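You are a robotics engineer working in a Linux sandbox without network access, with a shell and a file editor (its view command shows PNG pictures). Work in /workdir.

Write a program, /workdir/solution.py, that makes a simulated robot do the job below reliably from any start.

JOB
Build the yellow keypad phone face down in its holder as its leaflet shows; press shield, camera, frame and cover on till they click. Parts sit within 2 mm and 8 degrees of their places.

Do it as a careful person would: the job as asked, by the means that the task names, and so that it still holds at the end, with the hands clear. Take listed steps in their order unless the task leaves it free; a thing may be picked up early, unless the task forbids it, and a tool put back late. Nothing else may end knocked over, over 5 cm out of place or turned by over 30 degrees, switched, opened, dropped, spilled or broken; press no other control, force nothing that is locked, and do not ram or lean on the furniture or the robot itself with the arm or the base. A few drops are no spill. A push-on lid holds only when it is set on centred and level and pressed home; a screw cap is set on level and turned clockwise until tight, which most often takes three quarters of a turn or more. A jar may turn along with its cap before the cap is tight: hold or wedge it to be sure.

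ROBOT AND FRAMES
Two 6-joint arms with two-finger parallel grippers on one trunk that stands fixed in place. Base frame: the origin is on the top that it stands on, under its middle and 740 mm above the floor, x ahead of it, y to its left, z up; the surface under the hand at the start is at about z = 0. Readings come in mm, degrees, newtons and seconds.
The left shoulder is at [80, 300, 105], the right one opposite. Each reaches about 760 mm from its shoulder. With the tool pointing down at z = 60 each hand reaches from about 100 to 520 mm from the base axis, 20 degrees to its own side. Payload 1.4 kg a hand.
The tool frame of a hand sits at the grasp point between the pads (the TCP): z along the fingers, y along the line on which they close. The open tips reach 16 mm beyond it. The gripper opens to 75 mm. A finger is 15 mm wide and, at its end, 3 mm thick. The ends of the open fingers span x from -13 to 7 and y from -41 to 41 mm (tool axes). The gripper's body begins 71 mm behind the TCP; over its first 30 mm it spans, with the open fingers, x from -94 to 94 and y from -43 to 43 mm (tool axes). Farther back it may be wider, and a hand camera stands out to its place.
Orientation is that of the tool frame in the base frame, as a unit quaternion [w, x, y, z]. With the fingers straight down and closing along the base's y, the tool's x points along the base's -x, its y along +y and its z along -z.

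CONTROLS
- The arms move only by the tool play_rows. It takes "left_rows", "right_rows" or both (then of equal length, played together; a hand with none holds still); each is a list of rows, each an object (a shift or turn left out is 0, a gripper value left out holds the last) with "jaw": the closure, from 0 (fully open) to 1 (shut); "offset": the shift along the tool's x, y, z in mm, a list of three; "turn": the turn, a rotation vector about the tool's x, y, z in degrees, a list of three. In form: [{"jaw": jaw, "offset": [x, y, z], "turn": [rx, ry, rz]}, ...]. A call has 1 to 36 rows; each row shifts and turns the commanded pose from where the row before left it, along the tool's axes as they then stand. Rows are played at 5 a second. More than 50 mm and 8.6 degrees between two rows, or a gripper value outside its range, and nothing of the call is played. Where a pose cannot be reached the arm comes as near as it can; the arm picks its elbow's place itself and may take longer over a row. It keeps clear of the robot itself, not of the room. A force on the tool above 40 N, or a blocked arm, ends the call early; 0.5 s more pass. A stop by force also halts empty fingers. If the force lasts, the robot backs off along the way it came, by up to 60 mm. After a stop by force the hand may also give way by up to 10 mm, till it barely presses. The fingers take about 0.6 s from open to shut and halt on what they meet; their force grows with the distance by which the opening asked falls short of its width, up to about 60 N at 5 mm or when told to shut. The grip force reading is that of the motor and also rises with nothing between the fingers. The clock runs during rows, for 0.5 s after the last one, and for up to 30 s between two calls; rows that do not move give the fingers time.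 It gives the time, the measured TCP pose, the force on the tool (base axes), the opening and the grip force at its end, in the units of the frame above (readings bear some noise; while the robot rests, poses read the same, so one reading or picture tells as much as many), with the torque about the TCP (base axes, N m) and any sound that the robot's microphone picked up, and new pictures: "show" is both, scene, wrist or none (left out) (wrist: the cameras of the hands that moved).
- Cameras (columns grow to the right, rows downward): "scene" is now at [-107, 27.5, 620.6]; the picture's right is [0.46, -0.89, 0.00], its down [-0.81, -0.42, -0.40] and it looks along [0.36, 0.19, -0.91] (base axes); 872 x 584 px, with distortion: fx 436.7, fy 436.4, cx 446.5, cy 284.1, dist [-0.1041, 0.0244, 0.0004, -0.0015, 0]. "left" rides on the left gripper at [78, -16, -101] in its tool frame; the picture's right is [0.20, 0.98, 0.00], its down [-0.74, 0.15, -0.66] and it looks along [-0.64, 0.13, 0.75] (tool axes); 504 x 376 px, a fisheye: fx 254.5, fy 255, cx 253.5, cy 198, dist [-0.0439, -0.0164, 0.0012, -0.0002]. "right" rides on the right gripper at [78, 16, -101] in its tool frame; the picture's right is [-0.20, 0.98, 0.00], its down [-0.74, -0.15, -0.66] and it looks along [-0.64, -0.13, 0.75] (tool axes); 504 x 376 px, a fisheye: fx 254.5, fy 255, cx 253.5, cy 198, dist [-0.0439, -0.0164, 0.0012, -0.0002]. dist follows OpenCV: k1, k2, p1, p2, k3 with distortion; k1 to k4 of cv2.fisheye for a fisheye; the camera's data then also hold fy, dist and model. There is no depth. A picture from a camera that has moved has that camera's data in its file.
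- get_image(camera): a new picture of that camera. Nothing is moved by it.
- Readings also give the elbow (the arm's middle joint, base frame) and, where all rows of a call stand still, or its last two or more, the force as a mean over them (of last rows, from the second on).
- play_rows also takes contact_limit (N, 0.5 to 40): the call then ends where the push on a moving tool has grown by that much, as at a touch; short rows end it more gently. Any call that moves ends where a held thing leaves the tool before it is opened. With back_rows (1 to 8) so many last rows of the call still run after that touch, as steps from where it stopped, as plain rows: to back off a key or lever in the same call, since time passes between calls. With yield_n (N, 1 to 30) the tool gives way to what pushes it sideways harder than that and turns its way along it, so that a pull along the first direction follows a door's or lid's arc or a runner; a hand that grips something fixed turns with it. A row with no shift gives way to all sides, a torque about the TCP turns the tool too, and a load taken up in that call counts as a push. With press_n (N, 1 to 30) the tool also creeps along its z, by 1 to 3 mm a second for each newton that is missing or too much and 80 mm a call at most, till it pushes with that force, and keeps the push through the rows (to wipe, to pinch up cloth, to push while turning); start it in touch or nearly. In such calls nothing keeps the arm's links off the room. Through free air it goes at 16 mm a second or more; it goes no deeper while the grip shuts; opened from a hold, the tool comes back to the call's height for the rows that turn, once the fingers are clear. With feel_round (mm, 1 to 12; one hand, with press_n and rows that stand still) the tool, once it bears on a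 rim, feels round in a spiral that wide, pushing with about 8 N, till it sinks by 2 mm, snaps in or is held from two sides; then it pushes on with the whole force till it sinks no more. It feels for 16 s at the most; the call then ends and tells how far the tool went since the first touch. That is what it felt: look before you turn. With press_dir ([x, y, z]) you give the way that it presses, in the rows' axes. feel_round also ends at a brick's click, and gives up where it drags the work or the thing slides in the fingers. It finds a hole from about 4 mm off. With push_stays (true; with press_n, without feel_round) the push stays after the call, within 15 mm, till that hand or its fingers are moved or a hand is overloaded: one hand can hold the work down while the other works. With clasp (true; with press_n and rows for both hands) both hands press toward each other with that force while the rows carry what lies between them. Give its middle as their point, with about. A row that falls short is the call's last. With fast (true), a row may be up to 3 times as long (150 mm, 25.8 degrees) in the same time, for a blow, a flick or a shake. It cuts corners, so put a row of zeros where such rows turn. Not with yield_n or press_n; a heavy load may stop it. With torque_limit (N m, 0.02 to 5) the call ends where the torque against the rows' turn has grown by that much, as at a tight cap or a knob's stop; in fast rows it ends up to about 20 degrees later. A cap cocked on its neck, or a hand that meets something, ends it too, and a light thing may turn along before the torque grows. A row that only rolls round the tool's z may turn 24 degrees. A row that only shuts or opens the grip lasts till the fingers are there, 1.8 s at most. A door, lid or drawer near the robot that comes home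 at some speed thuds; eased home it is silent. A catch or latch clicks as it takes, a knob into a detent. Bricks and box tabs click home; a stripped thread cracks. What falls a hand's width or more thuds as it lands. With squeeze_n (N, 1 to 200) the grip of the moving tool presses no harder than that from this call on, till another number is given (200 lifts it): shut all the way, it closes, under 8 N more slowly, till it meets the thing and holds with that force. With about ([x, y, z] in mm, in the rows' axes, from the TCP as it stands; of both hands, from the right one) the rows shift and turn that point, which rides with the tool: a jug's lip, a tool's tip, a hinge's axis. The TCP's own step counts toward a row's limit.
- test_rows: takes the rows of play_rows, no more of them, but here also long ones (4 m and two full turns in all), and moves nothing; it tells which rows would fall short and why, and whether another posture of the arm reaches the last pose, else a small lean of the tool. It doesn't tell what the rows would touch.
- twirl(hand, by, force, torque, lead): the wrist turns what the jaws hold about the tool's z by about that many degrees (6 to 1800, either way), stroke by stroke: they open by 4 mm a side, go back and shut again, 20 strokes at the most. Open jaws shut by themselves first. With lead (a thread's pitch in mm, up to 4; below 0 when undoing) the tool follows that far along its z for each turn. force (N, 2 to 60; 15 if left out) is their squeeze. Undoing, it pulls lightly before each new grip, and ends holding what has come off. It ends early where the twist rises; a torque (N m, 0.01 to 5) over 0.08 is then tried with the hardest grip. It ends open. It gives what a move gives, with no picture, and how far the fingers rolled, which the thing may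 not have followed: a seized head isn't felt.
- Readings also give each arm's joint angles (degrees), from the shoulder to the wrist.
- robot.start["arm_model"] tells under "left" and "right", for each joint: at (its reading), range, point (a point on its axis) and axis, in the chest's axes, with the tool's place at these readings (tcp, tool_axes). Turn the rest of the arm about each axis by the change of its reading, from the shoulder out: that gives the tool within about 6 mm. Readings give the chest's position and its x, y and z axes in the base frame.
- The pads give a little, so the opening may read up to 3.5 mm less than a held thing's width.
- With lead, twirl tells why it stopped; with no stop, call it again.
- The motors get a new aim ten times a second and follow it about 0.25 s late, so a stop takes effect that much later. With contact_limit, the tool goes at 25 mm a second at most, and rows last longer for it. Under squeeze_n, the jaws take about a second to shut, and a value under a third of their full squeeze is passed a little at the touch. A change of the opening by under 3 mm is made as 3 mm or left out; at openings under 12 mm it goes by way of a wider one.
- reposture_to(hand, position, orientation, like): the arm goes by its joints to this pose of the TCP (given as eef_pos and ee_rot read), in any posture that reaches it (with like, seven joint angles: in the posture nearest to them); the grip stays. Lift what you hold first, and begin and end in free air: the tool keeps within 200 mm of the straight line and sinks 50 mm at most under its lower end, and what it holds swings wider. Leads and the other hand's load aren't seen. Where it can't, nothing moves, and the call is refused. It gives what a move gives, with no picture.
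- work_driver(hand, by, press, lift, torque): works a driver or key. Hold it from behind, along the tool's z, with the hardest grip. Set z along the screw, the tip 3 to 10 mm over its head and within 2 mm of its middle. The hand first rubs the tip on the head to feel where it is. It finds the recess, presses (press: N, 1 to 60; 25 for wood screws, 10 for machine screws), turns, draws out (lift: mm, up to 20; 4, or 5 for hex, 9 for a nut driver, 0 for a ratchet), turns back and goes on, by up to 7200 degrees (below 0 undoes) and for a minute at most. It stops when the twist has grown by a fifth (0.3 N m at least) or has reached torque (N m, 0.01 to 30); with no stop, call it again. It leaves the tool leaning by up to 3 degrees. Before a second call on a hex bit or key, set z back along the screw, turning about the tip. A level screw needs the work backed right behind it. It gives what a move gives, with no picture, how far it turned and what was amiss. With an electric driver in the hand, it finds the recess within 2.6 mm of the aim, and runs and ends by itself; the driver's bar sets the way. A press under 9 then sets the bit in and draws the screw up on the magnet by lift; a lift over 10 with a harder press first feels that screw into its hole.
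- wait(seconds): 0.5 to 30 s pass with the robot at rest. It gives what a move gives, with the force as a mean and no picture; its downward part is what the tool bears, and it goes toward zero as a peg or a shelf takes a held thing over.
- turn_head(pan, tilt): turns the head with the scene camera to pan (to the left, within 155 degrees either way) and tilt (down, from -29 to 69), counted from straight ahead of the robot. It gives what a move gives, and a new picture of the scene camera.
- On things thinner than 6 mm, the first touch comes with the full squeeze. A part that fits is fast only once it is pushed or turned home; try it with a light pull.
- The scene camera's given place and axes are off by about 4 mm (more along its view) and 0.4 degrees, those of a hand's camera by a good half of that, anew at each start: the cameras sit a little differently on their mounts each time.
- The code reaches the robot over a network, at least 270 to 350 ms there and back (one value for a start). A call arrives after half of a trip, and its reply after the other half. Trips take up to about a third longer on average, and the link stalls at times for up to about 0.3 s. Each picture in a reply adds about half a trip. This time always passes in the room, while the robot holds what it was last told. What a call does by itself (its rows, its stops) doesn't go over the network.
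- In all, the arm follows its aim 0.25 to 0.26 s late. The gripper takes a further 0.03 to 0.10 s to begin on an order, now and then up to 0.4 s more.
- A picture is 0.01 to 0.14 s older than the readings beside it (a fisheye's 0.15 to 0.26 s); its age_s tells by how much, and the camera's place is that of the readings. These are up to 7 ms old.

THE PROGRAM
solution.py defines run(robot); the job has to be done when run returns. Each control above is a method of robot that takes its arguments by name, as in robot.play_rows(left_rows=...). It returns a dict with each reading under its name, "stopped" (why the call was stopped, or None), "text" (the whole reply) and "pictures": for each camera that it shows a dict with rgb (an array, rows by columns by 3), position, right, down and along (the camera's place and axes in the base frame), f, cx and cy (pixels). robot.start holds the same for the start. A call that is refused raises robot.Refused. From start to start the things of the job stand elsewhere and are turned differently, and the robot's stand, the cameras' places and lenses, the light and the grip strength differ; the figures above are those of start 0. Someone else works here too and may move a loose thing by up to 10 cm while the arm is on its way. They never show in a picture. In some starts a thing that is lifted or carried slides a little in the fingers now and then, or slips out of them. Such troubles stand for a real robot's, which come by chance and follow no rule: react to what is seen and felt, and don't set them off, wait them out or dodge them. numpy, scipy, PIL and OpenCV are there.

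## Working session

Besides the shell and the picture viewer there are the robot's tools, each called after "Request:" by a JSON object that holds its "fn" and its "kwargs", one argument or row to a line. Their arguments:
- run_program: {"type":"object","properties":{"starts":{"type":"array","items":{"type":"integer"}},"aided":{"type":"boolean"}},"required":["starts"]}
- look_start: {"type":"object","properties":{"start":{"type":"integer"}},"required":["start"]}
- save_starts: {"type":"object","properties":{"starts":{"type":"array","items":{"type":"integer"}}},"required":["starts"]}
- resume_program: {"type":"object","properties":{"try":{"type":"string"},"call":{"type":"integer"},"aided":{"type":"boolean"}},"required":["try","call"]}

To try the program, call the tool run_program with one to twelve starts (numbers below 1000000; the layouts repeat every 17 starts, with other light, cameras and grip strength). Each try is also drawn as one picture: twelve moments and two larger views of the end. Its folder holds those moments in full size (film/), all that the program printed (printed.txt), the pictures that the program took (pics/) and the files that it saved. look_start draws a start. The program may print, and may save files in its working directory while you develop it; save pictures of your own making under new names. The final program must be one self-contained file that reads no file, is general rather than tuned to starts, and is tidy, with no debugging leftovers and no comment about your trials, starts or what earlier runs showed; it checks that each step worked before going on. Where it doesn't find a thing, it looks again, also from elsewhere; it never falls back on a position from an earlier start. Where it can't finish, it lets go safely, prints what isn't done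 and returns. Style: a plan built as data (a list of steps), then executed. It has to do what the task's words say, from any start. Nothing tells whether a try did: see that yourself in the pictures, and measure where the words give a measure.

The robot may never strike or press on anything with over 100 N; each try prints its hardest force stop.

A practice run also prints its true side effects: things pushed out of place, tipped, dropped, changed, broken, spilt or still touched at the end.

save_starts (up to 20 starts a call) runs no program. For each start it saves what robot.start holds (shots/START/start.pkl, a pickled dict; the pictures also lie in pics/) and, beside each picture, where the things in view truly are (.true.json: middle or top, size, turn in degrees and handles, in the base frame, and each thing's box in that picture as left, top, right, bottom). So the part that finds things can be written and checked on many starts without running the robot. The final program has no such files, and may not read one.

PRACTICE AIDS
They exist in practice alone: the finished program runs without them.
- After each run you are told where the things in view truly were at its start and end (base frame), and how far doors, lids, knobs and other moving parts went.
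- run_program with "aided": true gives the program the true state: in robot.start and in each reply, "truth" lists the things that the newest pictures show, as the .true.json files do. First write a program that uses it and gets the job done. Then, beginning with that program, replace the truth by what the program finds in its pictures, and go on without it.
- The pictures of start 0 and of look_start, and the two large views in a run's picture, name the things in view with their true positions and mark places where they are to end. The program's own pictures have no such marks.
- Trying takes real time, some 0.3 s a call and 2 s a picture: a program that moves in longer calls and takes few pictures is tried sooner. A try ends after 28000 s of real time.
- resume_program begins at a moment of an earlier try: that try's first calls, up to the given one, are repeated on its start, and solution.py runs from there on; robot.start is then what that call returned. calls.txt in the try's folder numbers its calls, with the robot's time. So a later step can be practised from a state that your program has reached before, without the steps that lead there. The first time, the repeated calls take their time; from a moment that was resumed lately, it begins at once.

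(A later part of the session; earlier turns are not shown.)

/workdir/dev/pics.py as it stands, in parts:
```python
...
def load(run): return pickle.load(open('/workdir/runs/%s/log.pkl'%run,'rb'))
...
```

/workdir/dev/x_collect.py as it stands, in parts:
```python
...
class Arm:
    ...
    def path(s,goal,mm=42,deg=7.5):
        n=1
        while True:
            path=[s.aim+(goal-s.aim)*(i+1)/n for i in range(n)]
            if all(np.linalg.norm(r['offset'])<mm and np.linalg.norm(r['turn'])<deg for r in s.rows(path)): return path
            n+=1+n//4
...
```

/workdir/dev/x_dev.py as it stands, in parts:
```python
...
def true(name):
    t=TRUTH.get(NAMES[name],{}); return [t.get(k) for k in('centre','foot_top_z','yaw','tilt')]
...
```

```bash
cd /workdir/dev; cat src/g_hand.py src/h_sight.py src/i_bench.py
```

```text
# ---------------------------------------------------------------- the hands

DRAG = np.array([0.35, 0.65, 0.42, 0.4, 0.5, 0.5])      # friction: how far each joint trails its command
STIFFNESS = np.radians([80, 80, 80, 20, 20, 20])        # N m for a degree
SAG = np.array([0, -0.05, 0.1, 0, 0, 0])
# Errors of an arm's readings: joint offsets, joint gains per 100 degrees, the foot's pose, and what those leave over.
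OFFSET, GAIN, FOOT, LOOSE = slice(0, 6), slice(6, 12), slice(12, 18), slice(18, 24)
LOOSE_DOUBT = np.array([0.5, 0.5, 0.45, 0.15, 0.15, 0.12]) ** 2
ARM_DOUBT = np.diag(np.r_[np.array([0.4, 0.4, 0.5, 2.2, 1.8, 2.2] + [0.5] * 6 + [15, 15, 15, 0.2, 0.3, 0.2]) ** 2, LOOSE_DOUBT])
OPEN = 75.0
SHOULDER, FINE_JOINTS = np.eye(6)[1], [1, 3, 4, 5]


class Trouble(Exception):
    """A step did not go as it should."""


class Hand:
    """One arm with its gripper and camera. Goals are true poses, as far as the map knows them."""

    def __init__(self, robot, world, side):
        self.robot, self.world, self.side, self.camera = robot, world, side, side + " camera"
        self.chain = Chain(robot.start, side)
        self.angles, self.sag, self.drag, self.holding = self.chain.rest, SAG.copy(), DRAG.copy(), None
        self.resume()
        self.slot = world.reserve(side, ARM_DOUBT)
        world.arms[side] = self
        world.state[self.slot][[OFFSET.start + 1, FOOT.start + 4]] = 0.7, -0.9
        world.measure(None, side, self.chain.home, (1.5, 1.5, 2.5, 50, 50, 50))
        mount = inv(self.chain.home) @ Picture(robot.start["pictures"][side], self.camera).read
        world.put(self.camera, side, mount, doubt_of(1.6, 1.6, 2.2, 0.2, 0.2, 0.2))
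        world.put(side + " fingers", side, np.eye(4), np.zeros((6, 6)))
        self.note(robot.start)

    def true_pose(self, angles=None):
        """The hand's pose at these readings, and how it depends on the arm's errors."""
        angles = self.angles if angles is None else angles
        errors, travel = self.world.state[self.slot], (angles - self.chain.rest) / 100
        angles = angles + errors[OFFSET] + errors[GAIN] * travel
        foot = pose(self.chain.points[0])
        place = foot @ nudge(errors[FOOT]) @ inv(foot) @ self.chain.hand(angles) @ nudge(errors[LOOSE])
        slope = self.chain.jacobian(angles)
        return place, np.hstack([slope, slope * travel, adjoint(inv(place) @ foot), np.eye(6)])

    @property
    def place(self):
        return self.true_pose()[0]

    def readings_for(self, goal):
        """The joint readings at which the hand truly has this pose, or None."""
        angles = self.chain.solve(goal)
        for _ in range(3):
            if angles is not None:
                angles = self.chain.solve(goal @ inv(self.true_pose(angles)[0]) @ self.chain.hand(angles), angles)
        return angles

    def reaches(self, *goals):
        return all(self.chain.room(self.readings_for(goal)) > 2.5 for goal in goals)

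    def note(self, reply):
        """Takes in the readings; the position, which is given more finely, refines the angles."""
        angles = np.array(reply[self.side + "_joint angles"])[self.chain.joints]
        miss = carry(HAND @ inv(self.chain.hand(angles)), reply[self.side + "_eef_pos"])
        angles = angles + np.linalg.pinv(self.chain.jacobian(angles, inv(HAND))[:3]) @ miss
        share = 0.7 * np.exp(-np.linalg.norm(angles - self.angles) / 60) if (angles != self.angles).any() else 1.0
        self.world.fade(np.arange(len(self.world.state))[self.slot][LOOSE], share, LOOSE_DOUBT)
        self.reply, self.angles, self.width = reply, angles, reply[self.side + "_width"]

    def resume(self):
        """Takes the command to be where the arm stands."""
        self.aim = self.angles - self.sag
        self.command = self.chain.hand(self.aim) @ inv(HAND)

    def rows(self, aims, pace):
        """Rows that take the command through these joint angles, with the height changing evenly."""
        rows = []
        for aim in aims:
            start, end = self.chain.hand(self.aim), self.chain.hand(aim)
            way = [self.chain.hand(self.aim + share * (aim - self.aim)) for share in np.linspace(0, 1, 5)]
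            legs = 4 * np.array([step_of(inv(one) @ other) for one, other in zip(way, way[1:])])
            count = int(max(np.linalg.norm(legs[:, :3], axis=1).max() / 38, np.linalg.norm(legs[:, 3:], axis=1).max() / 7,
                            np.abs(aim - self.aim).max() / 9) / pace) + 1
            for share in np.arange(1, count + 1) / count:
                there = self.chain.hand(self.aim + share * (aim - self.aim))
                there[2, 3] = start[2, 3] + share * (end[2, 3] - start[2, 3])
                step = step_of(inv(self.command) @ there @ inv(HAND))
                offset, spin = step[:3].round(1), step[3:].round(2)
                rows.append({"offset": offset.tolist(), "turn": spin.tolist()})
                self.command = self.command @ nudge(np.r_[offset, spin])
            self.aim = aim
        return rows

    def play(self, aims, pace=1.0, opening=None, look=False, **options):
        rows = self.rows(aims, pace)
        if opening is not None:
            rows[0]["jaw"] = float(np.clip(1 - opening / OPEN, 0, 1))
        for first in range(0, len(rows), 36):
            show = {"show": "wrist"} if look and first + 36 >= len(rows) else {}
            self.note(self.robot.play_rows(**{self.side + "_rows": rows[first:first + 36]}, **show, **options))
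            if self.reply["stopped"] or "out of reach" in self.reply["text"]:
                self.resume()
                raise Trouble(f"the {self.side} arm stopped short: {self.reply['stopped'] or 'out of reach'}")

    def drive(self, angles, by_way_of=(), **options):
        """Takes the joints to these readings: each is led by its friction's lag, then left at ease."""
        way = angles - (by_way_of[-1] if len(by_way_of) else self.angles)
        far, moving = np.abs(way) > 1.0, np.abs(way) > 0.03
        edge = angles - self.sag + np.sign(way) * self.drag * moving
        lead_in = [edge - way * min(0.5, 2.0 / np.abs(way).max())] if np.abs(way).max() > 2.5 else []
        self.play([stop - self.sag for stop in by_way_of] + lead_in + [edge] * 3 + [angles - self.sag], **options)
        miss = np.clip(self.angles - angles, -0.8, 0.8) * moving
        self.sag = np.clip(self.sag + miss * np.where(far, 0.5, 0.3), -0.8, 0.8)
        self.drag = np.clip(self.drag + np.where(far, 0.3 * (DRAG - self.drag), -0.3 * miss * np.sign(way)), 0.1, 1.0)

    def slopes(self, angles=None):
        """The hand's pose, and how its x, y, z and yaw in the base frame change with each joint."""
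        place, slope = self.true_pose(angles)
        return place, np.vstack([place[:3, :3] @ slope[:3, OFFSET], place[2, :3] @ slope[3:, OFFSET]])

    def shoulder(self, rise, angles=None):
        """The change of the readings by which the shoulder alone raises the hand by so much."""
        return SHOULDER * rise / self.slopes(angles)[1][2, 1]

    def over(self, angles, rise):
        """The readings at which the hand stands higher by so much: straight up, or else by the shoulder alone."""
        straight = self.readings_for(raised(self.true_pose(angles)[0], rise))
        return straight if self.chain.room(straight) > 2.5 else angles + self.shoulder(rise, angles)

    def stance(self, goal):
        angles = self.readings_for(goal)
        if self.chain.room(angles) < 1.0:
            raise Trouble(f"the {self.side} hand cannot get there")
        return angles

    def rise(self, height, **options):
        self.drive(self.angles + self.shoulder(height), **options)

    def sink(self, depth, **options):
        """Lowers the hand gently by so much, to bear with about 3 N on what it meets there."""
        self.play([self.angles - self.sag + self.shoulder(-depth) + SHOULDER * (DRAG + 0.6)] * 4, pace=0.08, **options)

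    def trim(self, goal, within, yaw_within, heights=(-np.inf, np.inf)):
        """Nudges shoulder and wrist toward the goal, unless the hand is near enough. Tells whether it was.

        While the hand is within `heights` of the goal, only the place counts where the shoulder would set it down.
        """
        angles = self.angles.copy()
        for _ in range(3):
            place, slope = self.slopes(angles)
            error = np.r_[goal[:3, 3] - place[:3, 3], rotvec(goal[:3, :3] @ place[:3, :3].T)[2]]
            angles[FINE_JOINTS] += np.linalg.solve(slope[:, FINE_JOINTS], error)
        change = angles - self.angles
        shifts = np.linalg.norm(slope[:2], axis=0) * np.abs(change)
        level = heights[0] <= self.place[2, 3] - goal[2, 3] <= heights[1]
        wanted = np.array([False, not level, False, shifts[3] > within, shifts[4] > within, abs(change[5]) > yaw_within])
        if wanted.any():
            run_up = [] if level else [self.angles + SHOULDER * (min(change[1], 0) - 2.0)] * 2
            self.drive(self.angles + change * wanted, run_up, look=True)
        return not wanted.any()

    def ease(self):
        """The command that takes the strain off the hand and leaves it where it is."""
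        return self.angles - self.sag + SHOULDER * 0.3

    def leaning(self, force):
        """The command with which the hand, where it stands, pushes with this force."""
        torques = self.slopes()[1][:3].T @ force * 180 / np.pi / 1000
        return self.angles - self.sag + torques / STIFFNESS + SHOULDER * DRAG

    def grip(self, opening, squeeze=200, look=False):
        """Opens or shuts the fingers and waits for them."""
        rows = [{"jaw": float(np.clip(1 - opening / OPEN, 0, 1))}, {}]
        for _ in range(3):
            self.note(self.robot.play_rows(**{self.side + "_rows": rows}, squeeze_n=squeeze, **{"show": "wrist"} if look else {}))
            if abs(self.width - opening) < 3 or self.reply[self.side + "_grasp_force"] > min(squeeze, 20) / 2:
                break

    def heard(self, sound):
        return sound in self.reply["text"].lower()

    def picture(self):
        """The picture of the last reply, or else a new one, with the gripper marked as hidden."""
        reply = self.reply if self.side in (self.reply.get("pictures") or {}) else self.robot.get_image(camera=self.side)
        picture = Picture(reply["pictures"][self.side], self.camera)
        hand = self.world.pose(self.side, self.camera)
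        picture.hidden |= picture.outline(carry(hand, PALM))
        picture.fingers = np.zeros_like(picture.hidden)
        for side in (-1, 1):
            sections = [np.c_[finger_section(z, self.width, side), np.full(4, z)] for z in FINGER_SECTIONS[:, 0]]
            for pair in zip(sections, sections[1:]):
                picture.fingers |= picture.outline(carry(hand, np.vstack(pair)))
        return picture
# ---------------------------------------------------------------- looking

VIEW_DOUBT = doubt_of(0.12, 0.12, 0.2, 0.12, 0.12, 0.06)     # what no single picture can get better than


def assemble(world, name, without=None):
    """The prisms of a thing with all that lies on it."""
    prisms = list(LOOKS[name])
    for child in world.children(name):
        if child != without:
            place = world.places[child]
            prisms += moved(assemble(world, child, without), *place[:3, 3], yaw_of(place))
    return prisms


def stack_of(world, name):
    """All that a thing lies in or on, from the bottom up, and the thing itself."""
    return (stack_of(world, world.parents[name]) if world.parents[name] in LOOKS else []) + [name]


def root_of(world, name):
    return stack_of(world, name)[0]


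def cover_of(world, picture, name):
    """The pixels that a thing may cover."""
    shape = Shape(assemble(world, name))
    corners = [(x, y, z) for x in (shape.low[0] - 1, shape.high[0] + 1) for y in (shape.low[1] - 1, shape.high[1] + 1)
               for z in (0, shape.high[2])]
    return picture.outline(carry(world.pose(name, picture.camera), corners))


def observe(world, picture, name, hidden, without=None, least=0.36, slack=None, over=None):
    """Aligns a thing's model with a picture and, if they match, tells the map. Returns the fit.

    With `slack`, a thing that is not where the map expects it is taken to have moved by about so much.
    `over` names what is behind a held thing.
    """
    shape = Shape(assemble(world, name, without))
    guess, slope = world.between(picture.camera, name)
    doubt = slope @ world.cov @ slope.T + VIEW_DOUBT
    eye = inv(guess)[:3, 3]
    low, high = np.maximum(shape.low, eye - 1.7 * eye[2]), np.minimum(shape.high, eye + 1.7 * eye[2])
    if eye[2] < 20 or (high - low)[:2].min() < 4:
        return Fit(guess, np.zeros((6, 6)), 0.0, 0.0)
    pixel = np.linalg.norm(eye - np.clip(eye * (1, 1, 0), low + (high - low) / 4, high - (high - low) / 4)) / picture.focal[0]
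    cell = max(0.7 * pixel, np.sqrt(np.prod((high - low)[:2]) / 60000))
    if without:
        hidden = hidden | cover_of(world, picture, without)
    root = over or root_of(world, name)
    backdrop = None if root == name else (Shape(assemble(world, root, name)), world.pose(root, picture.camera))
    start, reach = guess, 3 * np.sqrt(doubt[0, 0] + doubt[1, 1] + doubt[2, 2] / 2)
    if reach > 9 * cell:
        turns = 2 * np.sqrt(doubt[5, 5]) * np.linspace(-1, 1, 5) if doubt[5, 5] > 2 else [0]
        for _, start in search(picture, shape, guess, reach, turns, max(2 * cell, reach / 30), hidden):
            pass
    if reach > 4 * cell:
        start = fit(picture, shape, guess, doubt, 2 * cell, start, hidden, (low, high), backdrop, 6).place
    found = fit(picture, shape, guess, doubt, cell, start, hidden, (low, high), backdrop)
    step = step_of(inv(guess) @ found.place)
    found.surprise = np.sqrt(step @ np.linalg.solve(doubt, step))
    if slack is not None and found.seen > 0.15 and (found.match < least or found.surprise > 4.5):
        world.loosen(name, slack)
        return observe(world, picture, name, hidden, without, least, over=over)
    found.taken = found.match > least and found.seen > 0.15 and found.surprise < 7
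    if found.taken:
        world.learn(slope, doubt, step, found.information)
    return found


def observe_fingers(world, hand):
    """Learns how the hand's camera sits on its mount from the look of the empty fingers."""
    picture, shape = hand.picture(), Shape(fingers_look(hand.width), FINGER_SECTIONS[0, 0])
    guess, slope = world.between(hand.camera, hand.side + " fingers")
    doubt = slope @ world.cov @ slope.T + doubt_of(0.15, 0.1, 0.25, 0.02, 0.02, 0.02)
    window = ((-10, -hand.width / 2 - 12), (42, hand.width / 2 + 12))
    found = fit(picture, shape, guess, doubt, 1.2, window=window)
    found = fit(picture, shape, guess, doubt, 0.5, found.place, window=window)
    if found.match > 0.8:
        world.learn(slope, doubt, step_of(inv(guess) @ found.place), found.information)
    return found
# ---------------------------------------------------------------- moving and looking

CLEAR = 56.0            # height at which the finger ends travel over the work
SLID = doubt_of(1.5, 0.02, 1.0, 0.05, 3, 0.05)      # in the hand's frame
SHIFTED = doubt_of(1.5, 1.5, 1.0, 3, 3, 3)


class Bench:
    """The two hands and the map, with the moves and looks that all steps share."""

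    def __init__(self, robot):
        self.robot, self.world = robot, Map()
        self.hands = [Hand(robot, self.world, side) for side in ("left", "right")]
        self.active = None

    def park(self, hand):
        way = 1 if hand.side == "left" else -1
        up = hand.over(hand.angles, max(0.0, 90 - hand.place[2, 3]))
        hand.drive(hand.stance(hand_pose((260, 460 * way, 150), 40 * way, 25)), [up])
        if self.active is hand:
            self.active = None

    def travel(self, hand, goal, rise, **options):
        """Up, across and down to some height over a pose, with the other hand out of the way."""
        if self.active not in (None, hand):
            self.park(self.active)
        self.active, there, height = hand, hand.stance(goal), hand.place[2, 3]
        cruise = np.clip(height, CLEAR, 120)
        stops = [hand.over(hand.angles, max(0.0, CLEAR - height)), hand.over(there, max(rise, cruise - goal[2, 3]))]
        near = np.linalg.norm((goal - hand.place)[:2, 3]) < 70 and height > goal[2, 3] + 12
        hand.drive(hand.over(there, rise), [] if near else stops, look=True, **options)

    def look(self, hand, *names, slack=None):
        """Looks with a hand's camera at things and at what they lie on. Tells whether all of them were seen."""
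        world, picture = self.world, hand.picture()
        hidden, seen = grow(picture.fingers, 2).astype(np.uint8), []
        if hand.holding:
            hidden |= cover_of(world, picture, hand.holding)
        lying = [name for name in names if name != hand.holding]
        stack = stack_of(world, lying[0]) if lying else [None]
        for lower, upper in zip(stack, stack[1:]):
            observe(world, picture, lower, hidden, without=upper if len(lying) == 1 and stack[0] == "holder" else None)
        seen += [observe(world, picture, name, hidden, slack=slack) for name in lying]
        if hand.holding in names:
            turned = adjoint(world.pose(hand.side, hand.holding))
            seen.append(observe(world, picture, hand.holding, grow(picture.fingers, 1).astype(np.uint8),
                                slack=turned @ SLID @ turned.T, over=stack[0]))
        return all(found.taken or found.seen < 0.15 for found in seen) and any(found.taken for found in seen)

    def fingertip(self, name, spot, hands=None):
        """The hand that best reaches a spot on a thing with its shut fingers, and its pose in the thing's frame."""
        point, options = carry(self.world.pose(name), spot), []
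        for hand, pitch in itertools.product(hands or self.hands, range(0, 31, 5)):
            spoke = point[:2] - hand.chain.points[0, :2]
            goal = hand_pose(point, np.degrees(np.arctan2(spoke[1], spoke[0])), pitch) @ pose((6.4 if pitch else 1, 0, 0))
            if hand.reaches(goal):
                options.append((pitch + 4 * (hand is not self.active) + 0.01 * np.linalg.norm(spoke), hand, goal))
        if not options:
            raise Trouble(f"no hand reaches the {name}")
        _, hand, goal = min(options, key=lambda option: option[0])
        return hand, inv(self.world.pose(name)) @ goal

    def touch(self, hand, name, stand):
        """Sets the shut fingers gently on a thing, with the hand in this pose of the thing's frame."""
        def goal():
            return self.world.pose(name) @ stand

        self.travel(hand, goal(), 24, opening=0, squeeze_n=10)
        if not self.look(hand, name):
            raise Trouble(f"the {name} is not to be seen")
        hand.drive(hand.stance(goal()) + hand.shoulder(5), look=True)
        for _ in range(3):
            self.look(hand, name)
            if hand.trim(goal(), 0.8, 10):
                break
        hand.sink(hand.place[2, 3] - goal()[2, 3] + 1, look=True)
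        self.look(hand, name)
        say('  touch', name, err(hand, goal()), hand.reply[hand.side + '_contact_force'])
        return hand.place[2, 3] - goal()[2, 3]
```

```bash
cd /workdir/dev; cat src/j_parts.py x_dev.py x_setup.py x_one.py mk.sh pics.py
```

```text
# ---------------------------------------------------------------- handling parts


@dataclass
class Grasp:
    hand: Hand
    hold: np.ndarray    # the hand's pose in the part's frame
    axis: int           # the part's axis along which the fingers close
    spin: float         # how far the part is turned in the place that it goes to
    cost: float


def hold_for(part, axis, yaw, pitch):
    """The hand's pose in a part's frame, with the pads' touching patch in the middle of its sides."""
    tips, lean = np.mean(part.tips), np.radians(pitch)
    patch = min(5.5, 0.5 * min(part.size[2] - tips, 3.0) / max(np.tan(lean), 1e-3))
    return hand_pose((0, 0, tips + patch * np.sin(lean)), yaw - 90 * axis, pitch) @ pose((6.4 - patch, 0, 0))


def choose_grasp(bench, name, source, target, spins):
    """The best grasp with which one hand takes a part from one pose to another, or None."""
    part, options = PARTS[name], []
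    for rank, (axis, _) in enumerate(part.grips):
        axis = "xy".index(axis)
        for pitch, yaw, spin, hand in itertools.product(range(0, 36, 5), (90, 270), spins, bench.hands):
            hold = hold_for(part, axis, yaw, pitch)
            ends = source @ hold, target @ flat(0, 0, 0, spin) @ hold
            spokes = [end[:2, 3] - hand.chain.points[0, :2] for end in ends]
            rolls = [abs(wrap(yaw_of(end) - np.degrees(np.arctan2(y, x)))) for end, (x, y) in zip(ends, spokes)]
            if max(rolls) < 125:
                cost = pitch + 8 * rank + 0.03 * max(rolls) + 0.02 * np.linalg.norm(spokes, axis=1).max()
                options.append((Grasp(hand, hold, axis, spin, cost), ends))
    for grasp, ends in sorted(options, key=lambda option: option[0].cost):
        if grasp.hand.reaches(*ends):
            return grasp
    return None


def pick(bench, name, grasp):
    """Takes a part by its sides and lifts it."""
    world, hand, part = bench.world, grasp.hand, PARTS[name]
    width, window = part.size[grasp.axis], (part.tips[1] - part.tips[0]) / 2
    opening = min(width + 6, part.room) if world.parents[name] == part.host else width + 12

    def goal():
        return world.pose(name) @ grasp.hold

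    bench.travel(hand, goal(), 28, opening=opening)
    if not bench.look(hand, name, slack=doubt_of(4, 4, 0.3, 0.3, 0.3, 5)):
        world.forget(name)
        raise Trouble(f"the {name} is not where it was")
    hand.drive(hand.stance(goal()) + hand.shoulder(9), look=True)
    for _ in range(4):
        bench.look(hand, name)
        if hand.trim(goal(), (opening - width) / 8, 2.0):
            break
    for attempt in range(10):
        slack = window + 0.06 * max(attempt - 3, 0)
        if hand.trim(goal(), 0.8, 1.0, (-slack, slack)):
            break
        if not bench.look(hand, name) or tilt_of(inv(goal()) @ hand.place) > 6:
            raise Trouble(f"the fingers do not get round the {name}")
    say('  pick err', err(hand, goal()), attempt)
    hand.grip(0, part.squeeze)
    if not width - 3.5 < hand.width < width + 1.5:
        raise Trouble(f"the fingers did not close on the {name}")
    order = [0, 1, 2, 3, 4, 5] if grasp.axis else [1, 0, 2, 4, 3, 5]
    world.hand_to(name, hand.side)
    world.loosen(name, doubt_of(*np.array([0.3, 3, 0.2, 3, 0.7, 5])[order]))
    world.measure(hand.side, name, inv(grasp.hold), np.array([99, 0.1, 99, 0.3, 99, 0.3])[order])
    hand.holding = name
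    hand.drive(hand.over(hand.angles, 25), [hand.angles + hand.shoulder(8)], look=True)
    if not bench.look(hand, name) or hand.width < width - 3.5:
        raise Trouble(f"the {name} did not come up with the fingers")
    say('  in hand', step_of(inv(grasp.hold) @ world.pose(hand.side, name)), hand.width)


def insert(bench, name, grasp):
    """Lines a held part up over its seat by sight, sets it down there and lets go."""
    world, hand, part = bench.world, grasp.hand, PARTS[name]
    seat, half = flat(*part.seat, grasp.spin), max(part.size[:2]) / 2

    def goal(rise=0.0):
        return raised(world.pose(part.host) @ seat @ world.pose(hand.side, name), rise)

    bench.travel(hand, goal(), 22)
    if not bench.look(hand, part.host, name, slack=SHIFTED):
        raise Trouble(f"the {name} and the {part.host} are not both to be seen")
    say('  in hand', step_of(inv(grasp.hold) @ world.pose(hand.side, name)), hand.width)
    hand.drive(hand.stance(goal(part.depth)) + hand.shoulder(9), look=True)
    bench.look(hand, part.host, name)
    hand.drive(hand.stance(goal(part.depth)) + hand.shoulder(3.5), look=True)
    for jitter in ((0, 0), (0, 0), (0.5, 0), (-0.5, 0), (0, 0)):
        for attempt in range(8):
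            bench.look(hand, part.host)
            within = part.play * (0.45 + 0.04 * attempt)
            if hand.trim(pose((*jitter, 0)) @ pose(WRONG(name)) @ goal(part.depth), within, np.degrees(within / half)):
                break
        say('  lined', step_of(inv(seat) @ world.pose(name, part.host)), attempt)
        hand.sink(hand.place[2, 3] - goal()[2, 3], look=True)
        bench.look(hand, part.host, name)
        lie = inv(seat) @ world.pose(name, part.host)
        ray = lie[:3, 3] - (inv(seat) @ world.pose(hand.camera, part.host))[:3, 3]
        offset = lie[:2, 3] + ray[:2] / ray[2] * (np.clip(lie[2, 3], 0, part.depth) - lie[2, 3])
        say('  down ', step_of(lie), offset, hand.reply[hand.side + '_contact_force'], sounds(hand.reply), true(name))
        if np.abs(offset).max() < part.play + 0.15 and lie[2, 3] < max(part.depth, 0.6 - min(part.tips)) or any(WRONG(name)):
            break
        hand.drive(hand.stance(goal(part.depth)) + hand.shoulder(3.5), [hand.angles + hand.shoulder(8)], look=True)
    hand.play([hand.ease()] * 2)
    release(bench, hand, part.host, min(max(12.2, part.size[grasp.axis] + 4.5), part.room))
    world.put(name, part.host, seat, np.zeros((6, 6)))


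def release(bench, hand, support, opening):
    """Lets go of the held part and draws the fingers up clear of it."""
    hand.grip(opening)
    say('  open', hand.width, sounds(hand.reply))
    bench.world.hand_to(hand.holding, support)
    hand.holding = None
    hand.rise(16, pace=0.2)


def inspect(bench, hand, names):
    """Looks at parts in the phone from both sides, and returns those that do not lie flat in their seats."""
    world = bench.world
    for name in names:
        part = PARTS[name]
        tilt = np.degrees(1.2 / np.array(part.size[1::-1]))
        seat = flat(*part.seat, np.round(yaw_of(world.places[name]) / part.same) * part.same)
        world.put(name, part.host, seat, doubt_of(1, 1, 1, *tilt, 2 * tilt.min()))
    world.loosen("shell", doubt_of(0.4, 0.4, 0, 0, 0, 0.3))
    middle = hand.over(hand.angles, max(0.0, 52 - hand.place[2, 3]))
    swing = np.eye(6)[0] * 45 / np.linalg.norm(hand.slopes(middle)[1][:2, 0])
    views = 0
    for side in (0, 1, -1):
        hand.drive(middle + side * swing, opening=OPEN, look=True)
        views += bench.look(hand, *names, slack=SHIFTED)
    bad = []
    for name in names:
        part, place = PARTS[name], world.places[name]
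        lie = step_of(inv(flat(*part.seat, np.round(yaw_of(place) / part.same) * part.same)) @ place)
        say('RESULT', name, lie, views, true(name))
        if views < 2 or lie[2] > 0.9 or np.abs(lie[:2]).max() > part.play + 0.6:
            bad.append(name)
    return bad


def press(bench, name, spot):
    """Presses on a spot of a part with the shut fingers, harder and harder. Tells whether it clicked."""
    hand, stand = bench.fingertip(name, spot)
    bench.touch(hand, name, stand)
    clicked = hand.heard("snap")
    for force in (8, 14, 20, 26, 32):
        if not clicked:
            hand.play([hand.leaning(np.array([0, 0, -force]))] * 4, pace=0.3)
            clicked = hand.heard("snap")
            say('  press', force, err(hand, bench.world.pose(name) @ stand), hand.reply[hand.side + '_contact_force'], sounds(hand.reply))
    hand.play([hand.ease()] * 2, pace=0.3)
    hand.rise(16, pace=0.3)
    return clicked
# ---- development harness
import pickle, time, traceback, copy
np.set_printoptions(linewidth=220,suppress=True,precision=2)
NAMES={'shell':'front shell','keypad':'rubber keypad','display':'display module','earpiece':'blue earpiece','board':'circuit board','lamp':'torch lamp','motor':'vibration motor','speaker':'ringer speaker','sim':'sim card','battery':'green battery','shield':'shield can','camera':'square camera','frame':'inner frame','cover':'battery cover'}
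LOG=[]; TRUTH={}; LINES=[]
def slim(o):
    d={k:v for k,v in o.items() if k!='pictures'}
    d['pictures']={c:dict(p,rgb=cv2.imencode('.png',np.asarray(p['rgb']))[1].tobytes()) for c,p in (o.get('pictures') or {}).items()}
    return d
def say(*a):
    LINES.append('[%d] '%(len(LOG))+' '.join(('%.2f'%x if isinstance(x,float) else str(x)) for x in a))
class Spy:
    def __init__(s,robot):
        s._r=robot; s.start=robot.start; s.Refused=robot.Refused; LOG.append(('start',{},slim(robot.start))); s._t(robot.start)
    def _t(s,o):
        for t in o.get('truth') or []: TRUTH[t['name']]=t
    def __getattr__(s,n):
        def f(**k):
            o=getattr(s._r,n)(**k); LOG.append((n,k,slim(o))); s._t(o); return o
        return f
OBS=[]
_observe=observe
def observe(world,picture,name,hidden,without=None,*a,**k):
    g=world.pose(name,picture.camera); snap=(dict(world.parents),dict(world.places)); n0=len(LINES)
    f=_observe(world,picture,name,hidden,without,*a,**k)
    OBS.append(dict(i=len(LOG)-1,camera=picture.camera,name=name,without=without,guess=g,fit=(f.place,f.information,f.match,f.seen),snap=snap,root=world.pose(root_of(world,name),picture.camera),hidden=np.packbits(hidden)))
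    say('   see',name,'m',f.match,'v',f.seen,'s',float(getattr(f,'surprise',0)),step_of(inv(g)@f.place))
    return f
def finish():
    open('lines.txt','w').write('\n'.join(LINES)+'\n'); pickle.dump((LOG,OBS),open('log.pkl','wb'))
def tpose(t): return flat(*t['centre'][:2],t['foot_top_z'][0],t['yaw'])
def sounds(o): return [l for l in o['text'].split('\n') if not l.startswith(('left','right','time','chest','head'))]
def err(h,goal): return np.r_[h.place[:3,3]-goal[:3,3],rotvec(h.place[:3,:3]@goal[:3,:3].T)]
def true(name):
    t=TRUTH.get(NAMES[name],{}); return [t.get(k) for k in('centre','foot_top_z','yaw','tilt')]
def run(real):
    robot=Spy(real)
    try: experiment(robot)
    except Exception: print(traceback.format_exc()[-500:]); say(traceback.format_exc())
    finish()
def setup(robot):
    B=Bench(robot); W=B.world
    for h in B.hands:
        observe_fingers(W,h); B.park(h)
        for w in(45,18): h.grip(w,look=True); say('fingers',observe_fingers(W,h).match,step_of(W.places[h.camera])[:3])
    o=robot.turn_head(pan=0,tilt=62); p=Picture(o['pictures']['scene'],'scene'); W.put('scene',None,p.read,doubt_of(4,4,5,.4,.4,.4))
    for name in('holder','housing rack','small rack'):
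        W.put(name,None,flat(340,0,0,-90),doubt_of(10,10,.2,.05,.05,4))
    for n,part in PARTS.items():
        if n not in('display','shield','lamp'): W.put(n,part.rack,flat(*part.slot,RACK_TOP),doubt_of(.4,.4,.1,.2,.2,.7))
    for name in('holder','housing rack','small rack'):
        r=search(p,Shape(assemble(W,name)),W.pose(name,'scene'),420,np.arange(-24,25,4) if name!='holder' else [-4,0,4],3.0,count=2)
        t=W.pose('scene')@r[0][1]; W.put(name,None,flat(*t[:2,3],0,yaw_of(t)),doubt_of(10,10,.2,.05,.05,3)); observe(W,p,name,p.hidden,least=0.35)
    return B,W
BAD={}
def WRONG(name): return BAD.get(name,(0,0,0))
SPOT={'camera':[(0,0,3.9)],'shield':[(0,0,3.6)],'frame':[(0,26,8.9),(0,-44,8.9)],'cover':[(0,0,7),(0,40,7),(0,-40,7)]}
def experiment(robot):
    B,W=setup(robot); rng=np.random.default_rng(int(abs(W.pose('housing rack')[1,3])*100))
    for h in B.hands:
        for name,spot in(('holder',(0,0,22)),('battery',(0,0,5.3)),('board',(0,10,1.3))):
            try: _,stand=B.fingertip(name,spot,[h])
            except Trouble: continue
            if tilt_of(stand)>12: continue
            e=B.touch(h,name,stand)
            if abs(e)<1.6: W.measure(name,h.side,raised(W.pose(h.side,name),-e),(99,99,.2,99,99,99))
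            h.rise(16)
    for name in ORDER:
        part=PARTS[name]; say('=====',name); loose=name in('display','shield','lamp')
        if name not in('shell',) and rng.uniform()<0.0: a=rng.uniform(0,6.28); BAD[name]=(1.3*np.cos(a),1.3*np.sin(a),0); say('wrong',np.array(BAD[name]))
        for attempt in range(2):
            try:
                if name not in W.parents:
                    B.park(B.active) if B.active else 0; robot.turn_head(pan=0,tilt=62)
                    t=TRUTH[NAMES[name]]; W.put(name,None,tpose(t),doubt_of(2,2,.3,.2,.2,2)); loose=True
                g=choose_grasp(B,name,W.pose(name),W.pose(part.host)@pose(part.seat),range(0,360,part.same) if loose else[0])
                if g is None: say('NO GRASP'); W.forget(name); break
                h=g.hand
                say(h.side,'axis',g.axis,'spin',g.spin,'pitch %.0f'%tilt_of(g.hold),'cost',g.cost)
                pick(B,name,g); insert(B,name,g); BAD.clear()
                inspect(B,h,[name]); break
            except Trouble as e:
                say('TROUBLE',e); h=B.active; h.grip(max(h.width+4,13)); h.rise(25)
                if h.holding: W.forget(h.holding); h.holding=None
        if W.parents.get(name)!=part.host:
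            if loose: continue
            break
        for spot in SPOT.get(name,[]):
            ok=press(B,name,spot); say('PRESSED',name,ok)
            if ok and name!='frame': break
        if name in SPOT: inspect(B,B.active,[name])
    B.park(B.active)
ORDER=['shell','earpiece','keypad','display']+list(PARTS)[4:]
#!/bin/bash
cd /workdir/dev; python - "$@" <<'PY'
import glob,sys
open('../solution.py','w').write('\n\n'.join(open(f).read() for f in sorted(glob.glob('src/*.py'))+sys.argv[1:]))
PY
python -m py_compile ../solution.py
grep -q "^def run" ../solution.py || echo NO RUN; python -m pyflakes ../solution.py 2>/dev/null | head
import sys
from w import *
def load(run): return pickle.load(open('/workdir/runs/%s/log.pkl'%run,'rb'))
def sheet(run,calls,cols=3,crop=(110,60,400,330),scale=1.5):
    LOG,_=load(run); ims=[]
    for i in calls:
        for c,p in LOG[i][2]['pictures'].items():
            im=unslim(p)['rgb']
            if c!='scene' and crop: im=im[crop[1]:crop[3],crop[0]:crop[2]]
            im=cv2.resize(im,None,fx=scale,fy=scale,interpolation=cv2.INTER_CUBIC); cv2.putText(im,'%d %s'%(i,c),(5,18),0,0.6,(255,0,0),2); ims.append(im)
    save(tile(ims,cols))
def obs(run,name):
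    LOG,OBS=load(run); out=[]
    for o in OBS:
        if o['name']==name and o['camera']!='scene' and o['camera'].split()[0] in LOG[o['i']][2]['pictures']:
            p=Picture(unslim(LOG[o['i']][2]['pictures'][o['camera'].split()[0]]),o['camera'])
            o['p']=p; o['hid']=np.unpackbits(o['hidden'])[:p.hidden.size].reshape(p.hidden.shape); o['run']=run; out.append(o)
    return out
```

```bash
cd /workdir; ls; ls runs | tr '\n' ' '; ls shots | tr '\n' ' '; ls runs/008_start0 runs/008_start0/pics 2>/dev/null | head -80; cat dev/w.py dev/x_collect.py; cat dev/b1.log | tail -3
```

```text
__pycache__
dev
pics
runs
shots
solution.py
start0
tmp
002_start1 003_start1 004_start10 005_start13 006_start7 007_start0 007_start1 007_start3 008_start0 008_start1 008_start10 008_start12 008_start13 008_start14 008_start2 008_start3 008_start4 008_start5 008_start6 008_start8 009_start0 010_start0 010_start9 011_start0 011_start3 012_start10 012_start3 012_start9 013_start0 013_start3 013_start7 013_start9 014_start0 014_start3 014_start9 015_start13 015_start3 015_start7 015_start9 016_start0 016_start13 016_start3 016_start7 016_start9 017_start0 017_start11 017_start12 017_start3 017_start7 017_start9 0 1 10 11 12 13 14 15 16 2 3 4 5 6 7 8 9 runs/008_start0:
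calls.txt
film
film.png
log.pkl
pics
printed.txt
solution.py

runs/008_start0/pics:
000_left.json
000_left.png
000_right.json
000_right.png
000_scene.json
000_scene.png
001_scene.json
001_scene.png
002_scene.json
002_scene.png
004_left.json
004_left.png
006_left.json
006_left.png
009_left.json
009_left.png
011_left.json
011_left.png
014_right.json
014_right.png
016_right.json
016_right.png
019_right.json
019_right.png
022_left.json
022_left.png
027_left.json
027_left.png
032_left.json
032_left.png
036_left.json
036_left.png
041_left.json
041_left.png
043_left.json
043_left.png
048_left.json
048_left.png
053_left.json
053_left.png
056_left.json
056_left.png
060_left.json
060_left.png
065_left.json
065_left.png
068_left.json
068_left.png
072_left.json
072_left.png
077_right.json
077_right.png
082_left.json
082_left.png
087_left.json
087_left.png
# loads the final-style sources for offline work
import glob, pickle, time, json, os
for f in sorted(glob.glob('/workdir/dev/src/*.py')): exec(compile(open(f).read(),f,'exec'))
from cam import tile, save
np.set_printoptions(linewidth=200,suppress=True,precision=2)
def unslim(p): return dict(p,rgb=cv2.imdecode(np.frombuffer(p['rgb'],np.uint8),1)) if isinstance(p['rgb'],bytes) else p
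def unslim_reply(o): return dict(o,pictures={c:unslim(p) for c,p in (o.get('pictures') or {}).items()})
def tpose(t): return flat(*t['centre'][:2],t['foot_top_z'][0],t['yaw'])
S8=[0,1,2,3,4,5,6,8,10,12,13,14]
NAMES={'shell':'front shell','keypad':'rubber keypad','display':'display module','earpiece':'blue earpiece','board':'circuit board','lamp':'torch lamp','motor':'vibration motor','speaker':'ringer speaker','sim':'sim card','battery':'green battery','shield':'shield can','camera':'square camera','frame':'inner frame','cover':'battery cover'}
def show(p,shape,T,cell=0.5,window=None,hidden=None):
    lo,hi=window or (shape.low-8,shape.high+8)
    sh=Sheet(np.array(lo),np.array(hi),shape.level,cell); im,val=sh.sample(p,T,hidden); c,cv=sh.paint(shape,inv(T)[:3,3])
    return np.hstack([(im*(0.4+0.8*val[...,None]))[::-1],dress(c,cv,im,val,0.45/cell)[::-1]*1.2])
class Fake:
    def __init__(s,start): s.start=start
LOG=[]
def slim(o):
    d={k:v for k,v in o.items() if k not in('pictures',)}
    d['pictures']={c:dict(p,rgb=cv2.imencode('.png',np.asarray(p['rgb']))[1].tobytes()) for c,p in (o.get('pictures') or {}).items()}
    return d
DRAG=np.array([0.35,0.65,0.42,0.4,0.5,0.5]); SAG=np.array([0,0.2,0,0,0,0])
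class Arm:
    def __init__(s,robot,side):
        s.robot,s.side=robot,side; s.chain=Chain(robot.start,side); s.note(robot.start); s.aim=s.angles.copy()
    def note(s,o):
        s.reply=o; a=np.array(o[s.side+'_joint angles'])[s.chain.joints]
        e=carry(inv(s.chain.tcp(a)),o[s.side+'_eef_pos']); s.angles=a+np.linalg.pinv(s.chain.jacobian(a)[:3])@e
    def rows(s,path):
        rows=[]; here=s.chain.tcp(s.aim)
        for q in path:
            there=s.chain.tcp(q); st=step_of(inv(here)@there); rows.append({'offset':st[:3].tolist(),'turn':st[3:].tolist()}); here=there
        return rows
    def path(s,goal,mm=42,deg=7.5):
        n=1
        while True:
            path=[s.aim+(goal-s.aim)*(i+1)/n for i in range(n)]
            if all(np.linalg.norm(r['offset'])<mm and np.linalg.norm(r['turn'])<deg for r in s.rows(path)): return path
            n+=1+n//4
    def go(s,T,tag,jaw=None,show=False,relax=True,hold=1):
        q=s.chain.solve(T)
        if s.chain.room(q)<2: print('skip',tag); return False
        way=np.sign(q-s.angles)*(np.abs(q-s.angles)>0.08); edge=q-SAG+way*DRAG
        path=s.path(edge)+[edge]*hold+([q-SAG] if relax else [])
        rows=s.rows(path); before=s.angles.copy()
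        if jaw is not None: rows[0]['jaw']=jaw
        if len(rows)>36: print('long',tag); return False
        if 'every row is in reach' not in s.robot.test_rows(**{s.side+'_rows':rows})['text']: print('blocked',tag,s.side); return False
        o=s.robot.play_rows(**{s.side+'_rows':rows},**({'show':'wrist'} if show else {})); s.note(o); s.aim=path[-1]
        bad=bool(o['stopped']) or 'out of reach' in o['text']
        LOG.append(dict(tag=tag,side=s.side,goal=q,edge=edge,before=before,angles=s.angles.copy(),bad=bad,o=slim(o),n=len(rows)))
        if bad: s.aim=s.angles.copy(); print('BAD',tag,o['stopped'])
        return True
def run(robot):
    t0=time.time(); rng=np.random.default_rng(int(robot.start['left_eef_pos'][0]*10))
    A={s:Arm(robot,s) for s in('left','right')}; sg={'left':1,'right':-1}
    T={t['name']:t for t in robot.start['truth']}
    def learn(o):
        for t in o.get('truth') or []: T[t['name']]=t
    def park(s): A[s].go(hand_pose((235,sg[s]*420,170),sg[s]*30),'park',show=False)
    for s in A: park(s)
    for pan,tilt in((20,60),(-15,60)):
        o=robot.turn_head(pan=pan,tilt=tilt); learn(o); LOG.append(dict(tag='scene',side='scene',o=slim(o)))
    for s in A:
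        a=A[s]; z=100 if s=='left' else 118
        for x,y,pitch in ((215,330,0),(400,300,10),(400,90,15),(205,70,0)):
            if a.go(hand_pose((x,sg[s]*y,z),0,pitch),'survey',show=True): learn(a.reply)
        park(s)
    hy=T['front shell']['centre'][1]; hold=np.array([350,165,28.] if hy>200 else [350,-30,28.] if hy>80 else [365,-130,28.])
    def option(p,yaws,sides):
        for pitch in(0,5,10,15,20,25):
            for s in sides:
                for y in yaws:
                    if all(A[s].chain.room(A[s].chain.solve(hand_pose(p+(0,0,h),y,pitch)))>3 for h in(15,50)): return s,y,pitch
    cur=[None]
    def visit(name,p,yaws,sides,heights=(45,18)):
        r=option(p,yaws,sides)
        if r is None: print('no way',name); return
        s,y,pitch=r; a=A[s]
        if cur[0] not in(None,s):
            b=A[cur[0]]; b.go(pose((0,0,60))@b.chain.tcp(b.angles),'up'); park(cur[0])
        else:
            z=a.chain.tcp(a.angles)[2,3]
            if z<80: a.go(pose((0,0,80-z))@a.chain.tcp(a.angles),'up')
        cur[0]=s
        for h in heights:
            if not a.go(hand_pose(p+(0,0,h)+rng.normal(size=3)*[3,3,0],y+rng.normal()*2,pitch),name,jaw=float(rng.uniform(0.1,0.8)),show=True): break
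    top=lambda n:np.array([*T[n]['centre'][:2],T[n]['foot_top_z'][1]],float)
    for n in('battery cover','inner frame','circuit board','front shell'):
        if n in T: visit(n,top(n),[T[n]['yaw']+90],['left','right'],(20,))
    visit('holder',hold,[0],['left'],(55,22)); visit('holder',hold,[-70],['left'],(25,))
    loose=[n for n in('display module','shield can','torch lamp') if n in T]
    for n in sorted(loose,key=lambda n:-T[n]['centre'][1]):
        ys=sorted(wrap(T[n]['yaw']+90*np.arange(4)),key=abs); sides=['left','right'] if T[n]['centre'][1]>0 else['right','left']
        visit(n,top(n),ys[:3],sides,(60,22)); visit(n,top(n),ys[1:3],sides,(25,))
    for n in('rubber keypad','blue earpiece','square camera','vibration motor','ringer speaker','sim card','green battery'):
        if n in T: visit(n,top(n),[T[n]['yaw']+90],['left','right'] if hy>200 else['right'],(20,))
    if hy<200: visit('holder',hold,[0],['right'],(55,22)); visit('holder',hold,[80],['right'],(25,))
    print('real',time.time()-t0,'sim',LOG[-1]['o']['time'])
    pickle.dump((LOG,slim(robot.start),T),open('log.pkl','wb'))
/workdir/dev/tu.py:29: RuntimeWarning: invalid value encountered in sqrt
  return (low,high),max(0.7*pixel,np.sqrt(np.prod((high-low)[:2])/60000))
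1 79s holder 0.83 shell 0.74 earpiece 0.83 display 0.83 keypad 0.90 board 0.70 camera 0.79 shield 0.88 motor 0.77 sim 0.73 speaker 0.90 cover 0.79 frame 0.69 battery 0.80 small rack 0.81 battery@r 0.83 earpiece@r 0.87 keypad@r 0.91 camera@r 0.91 motor@r 0.85 sim@r 0.90 speaker@r 0.91 housing rack 0.85 shell@r 0.79 board@r 0.76 frame@r 0.73 cover@r 0.75
```

View /workdir/start0/pics/000_scene.png

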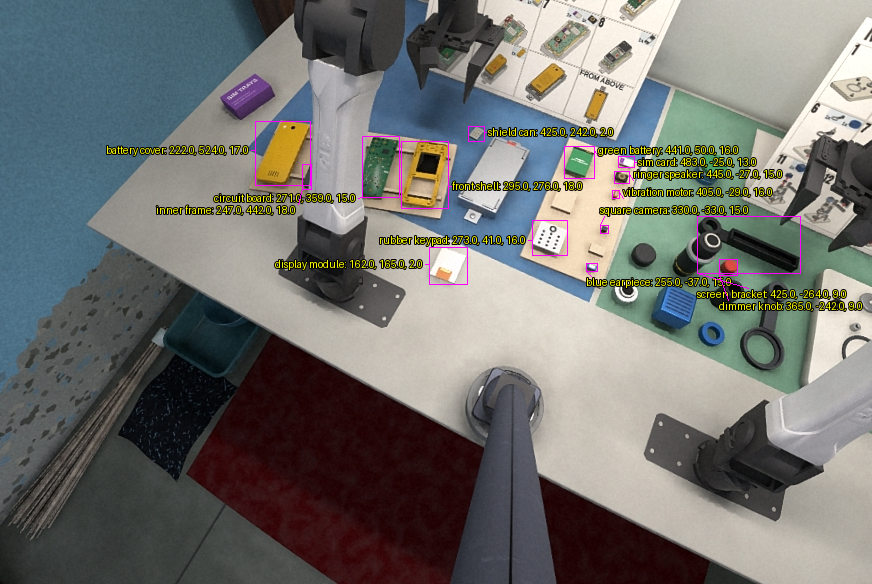

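```bash
cd /workdir; python - <<'E'
import json,glob
for s in range(17):
    T={}
    for f in glob.glob(f'shots/{s}/pics/*.true.json'):
        d=json.load(open(f))
        d=d if isinstance(d,list) else d.get('things',d)
        for t in d: T[t['name']]=t
    import pickle,os
    p=f'runs/008_start{s}/log.pkl'
    if os.path.exists(p):
        L,st,TT=pickle.load(open(p,'rb'))
        for k,v in TT.items(): T.setdefault(k,v)
    print(s, end=' ')
    for n in ('display module','shield can','torch lamp','front shell','battery cover','green battery','blue earpiece'):
        t=T.get(n)
        print('|',n.split()[0][:5], (t['centre'][:2],t.get('foot_top_z'),t.get('yaw'),t.get('tilt','')) if t else None, end=' ') if n in ('display module','shield can','torch lamp') else print('|',n.split()[1][:5],t['centre'][:2] if t else None, t['yaw'] if t else '',end=' ')
    print()
print(list(T), t)
E
```

```text
0 | displ ([162.0, 165.0], [0.0, 4.0], -85.0, 0) | shiel ([425.0, 242.0], [0.0, 4.0], -6.0, 0) | torch ([457.0, -27.0], [6.0, 10.0], 88.0, 0) | shell [295.0, 276.0] -74.0 | cover [222.0, 524.0] -74.0 | batte [441.0, 50.0] -87.0 | earpi [255.0, -37.0] -87.0 
1 | displ ([455.0, -30.0], [0.0, 12.0], -140.0, 12) | shiel ([230.0, 27.0], [0.0, 4.0], 141.0, 0) | torch ([347.0, -212.0], [6.0, 10.0], -12.0, 0) | shell [387.0, 94.0] -84.0 | cover [361.0, 351.0] -84.0 | batte [351.0, -154.0] -94.0 | earpi [156.0, -218.0] -94.0 
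2 | displ ([500.0, -19.0], [0.0, 20.0], 174.0, 23) | shiel ([118.0, 17.0], [0.0, 4.0], -123.0, 0) | torch ([512.0, 253.0], [0.0, 4.0], -177.0, 0) | shell [331.0, 293.0] -77.0 | cover [272.0, 544.0] -77.0 | batte [443.0, 70.0] -90.0 | earpi [253.0, -7.0] -90.0 
3 | displ ([182.0, -55.0], [0.0, 4.0], -36.0, 0) | shiel ([211.0, -121.0], [0.0, 4.0], -55.0, 0) | torch ([205.0, -221.0], [0.0, 4.0], -97.0, 0) | shell [370.0, -18.0] -88.0 | cover [362.0, 240.0] -88.0 | batte [445.0, -245.0] -91.0 | earpi [254.0, -319.0] -91.0 
4 | displ ([135.0, -206.0], [0.0, 10.0], 100.0, 6) | shiel ([483.0, -122.0], [0.0, 4.0], 33.0, 0) | torch ([485.0, -22.0], [0.0, 4.0], -89.0, 0) | shell [368.0, 91.0] -92.0 | cover [377.0, 349.0] -92.0 | batte [370.0, -125.0] -87.0 | earpi [183.0, -210.0] -87.0 
5 | displ ([125.0, -135.0], [0.0, 4.0], -56.0, 0) | shiel ([252.0, -270.0], [6.0, 10.0], 86.0, 0) | torch ([189.0, -299.0], [0.0, 4.0], -135.0, 0) | shell [218.0, 36.0] -100.0 | cover [261.0, 290.0] -100.0 | batte [432.0, -171.0] -90.0 | earpi [242.0, -247.0] -90.0 
6 | displ ([122.0, -184.0], [0.0, 4.0], -43.0, 0) | shiel ([483.0, -332.0], [6.0, 10.0], -36.0, 0) | torch ([408.0, 9.0], [6.0, 10.0], 17.0, 0) | shell [416.0, -39.0] -92.0 | cover [423.0, 219.0] -92.0 | batte [451.0, -232.0] -91.0 | earpi [260.0, -307.0] -91.0 
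7 | displ ([180.0, -50.0], [0.0, 4.0], 91.0, 0) | shiel ([496.0, 28.0], [0.0, 4.0], 4.0, 0) | torch ([446.0, 8.0], [0.0, 4.0], -40.0, 0) | shell [302.0, 115.0] -70.0 | cover [215.0, 358.0] -70.0 | batte [443.0, -130.0] -90.0 | earpi [253.0, -207.0] -90.0 
8 | displ ([374.0, -263.0], [6.0, 23.0], 117.0, 12) | shiel ([471.0, -354.0], [4.0, 19.0], 1.0, 30) | torch ([489.0, -120.0], [0.0, 4.0], -32.0, 0) | shell [259.0, -18.0] -79.0 | cover [208.0, 235.0] -79.0 | batte [456.0, -254.0] -98.0 | earpi [258.0, -304.0] -98.0 
9 | displ ([224.0, 34.0], [0.0, 4.0], -152.0, 0) | shiel ([486.0, -42.0], [0.0, 4.0], 74.0, 0) | torch ([445.0, -80.0], [0.0, 4.0], 87.0, 0) | shell [411.0, 99.0] -86.0 | cover [392.0, 357.0] -86.0 | batte [342.0, -128.0] -93.0 | earpi [149.0, -197.0] -93.0 
10 | displ ([156.0, 266.0], [0.0, 4.0], 23.0, 0) | shiel ([122.0, 89.0], [0.0, 4.0], 2.0, 0) | torch ([228.0, -54.0], [6.0, 10.0], -1.0, 0) | shell [324.0, 299.0] -100.0 | cover [369.0, 553.0] -100.0 | batte [433.0, 48.0] -88.0 | earpi [246.0, -36.0] -88.0 
11 | displ ([480.0, -18.0], [0.0, 4.0], 47.0, 0) | shiel ([241.0, 109.0], [0.0, 4.0], 115.0, 0) | torch ([186.0, -78.0], [0.0, 4.0], 144.0, 0) | shell [386.0, 108.0] -84.0 | cover [360.0, 365.0] -84.0 | batte [443.0, -122.0] -82.0 | earpi [266.0, -224.0] -82.0 
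12 | displ ([414.0, -402.0], [0.0, 4.0], 174.0, 0) | shiel ([445.0, -92.0], [0.0, 4.0], -63.0, 0) | torch ([169.0, -113.0], [0.0, 4.0], 22.0, 0) | shell [248.0, -8.0] -87.0 | cover [235.0, 249.0] -87.0 | batte [443.0, -230.0] -90.0 | earpi [253.0, -307.0] -90.0 
13 | displ ([466.0, 289.0], [0.0, 4.0], 165.0, 0) | shiel ([406.0, -118.0], [0.0, 4.0], 31.0, 0) | torch ([290.0, 19.0], [6.0, 10.0], -111.0, 0) | shell [295.0, 268.0] -86.0 | cover [278.0, 525.0] -86.0 | batte [372.0, 63.0] -86.0 | earpi [188.0, -27.0] -86.0 
14 | displ ([407.0, 33.0], [0.0, 4.0], -98.0, 0) | shiel ([416.0, -377.0], [0.0, 4.0], -29.0, 0) | torch ([439.0, -347.0], [0.0, 8.0], 151.0, 90) | shell [214.0, 11.0] -101.0 | cover [262.0, 264.0] -101.0 | batte [445.0, -237.0] -95.0 | earpi [248.0, -297.0] -95.0 
15 | displ ([164.0, -205.0], [0.0, 4.0], -173.0, 0) | shiel ([388.0, -77.0], [0.0, 4.0], 13.0, 0) | torch None | shell [256.0, -31.0] -93.0 | cover [269.0, 227.0] -93.0 | batte [456.0, -233.0] -91.0 | earpi [265.0, -307.0] -91.0 
16 | displ ([390.0, -301.0], [0.0, 4.0], 111.0, 0) | shiel ([226.0, 48.0], [0.0, 4.0], 112.0, 0) | torch ([288.0, 29.0], [0.0, 4.0], -23.0, 0) | shell [367.0, 93.0] -94.0 | cover [387.0, 350.0] -94.0 | batte [443.0, -130.0] -90.0 | earpi [253.0, -207.0] -90.0 
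['front shell', 'rubber keypad', 'display module', 'blue earpiece', 'circuit board', 'torch lamp', 'vibration motor', 'ringer speaker', 'sim card', 'green battery', 'shield can', 'square camera', 'inner frame', 'battery cover', 'zoom lens', 'housing rack'] {'name': 'blue earpiece', 'centre': [253.0, -207.0, 15.0], 'size': [16.0, 8.0, 4.0], 'yaw': -90.0, 'tilt': 0, 'foot_top_z': [13.0, 17.0]}
```

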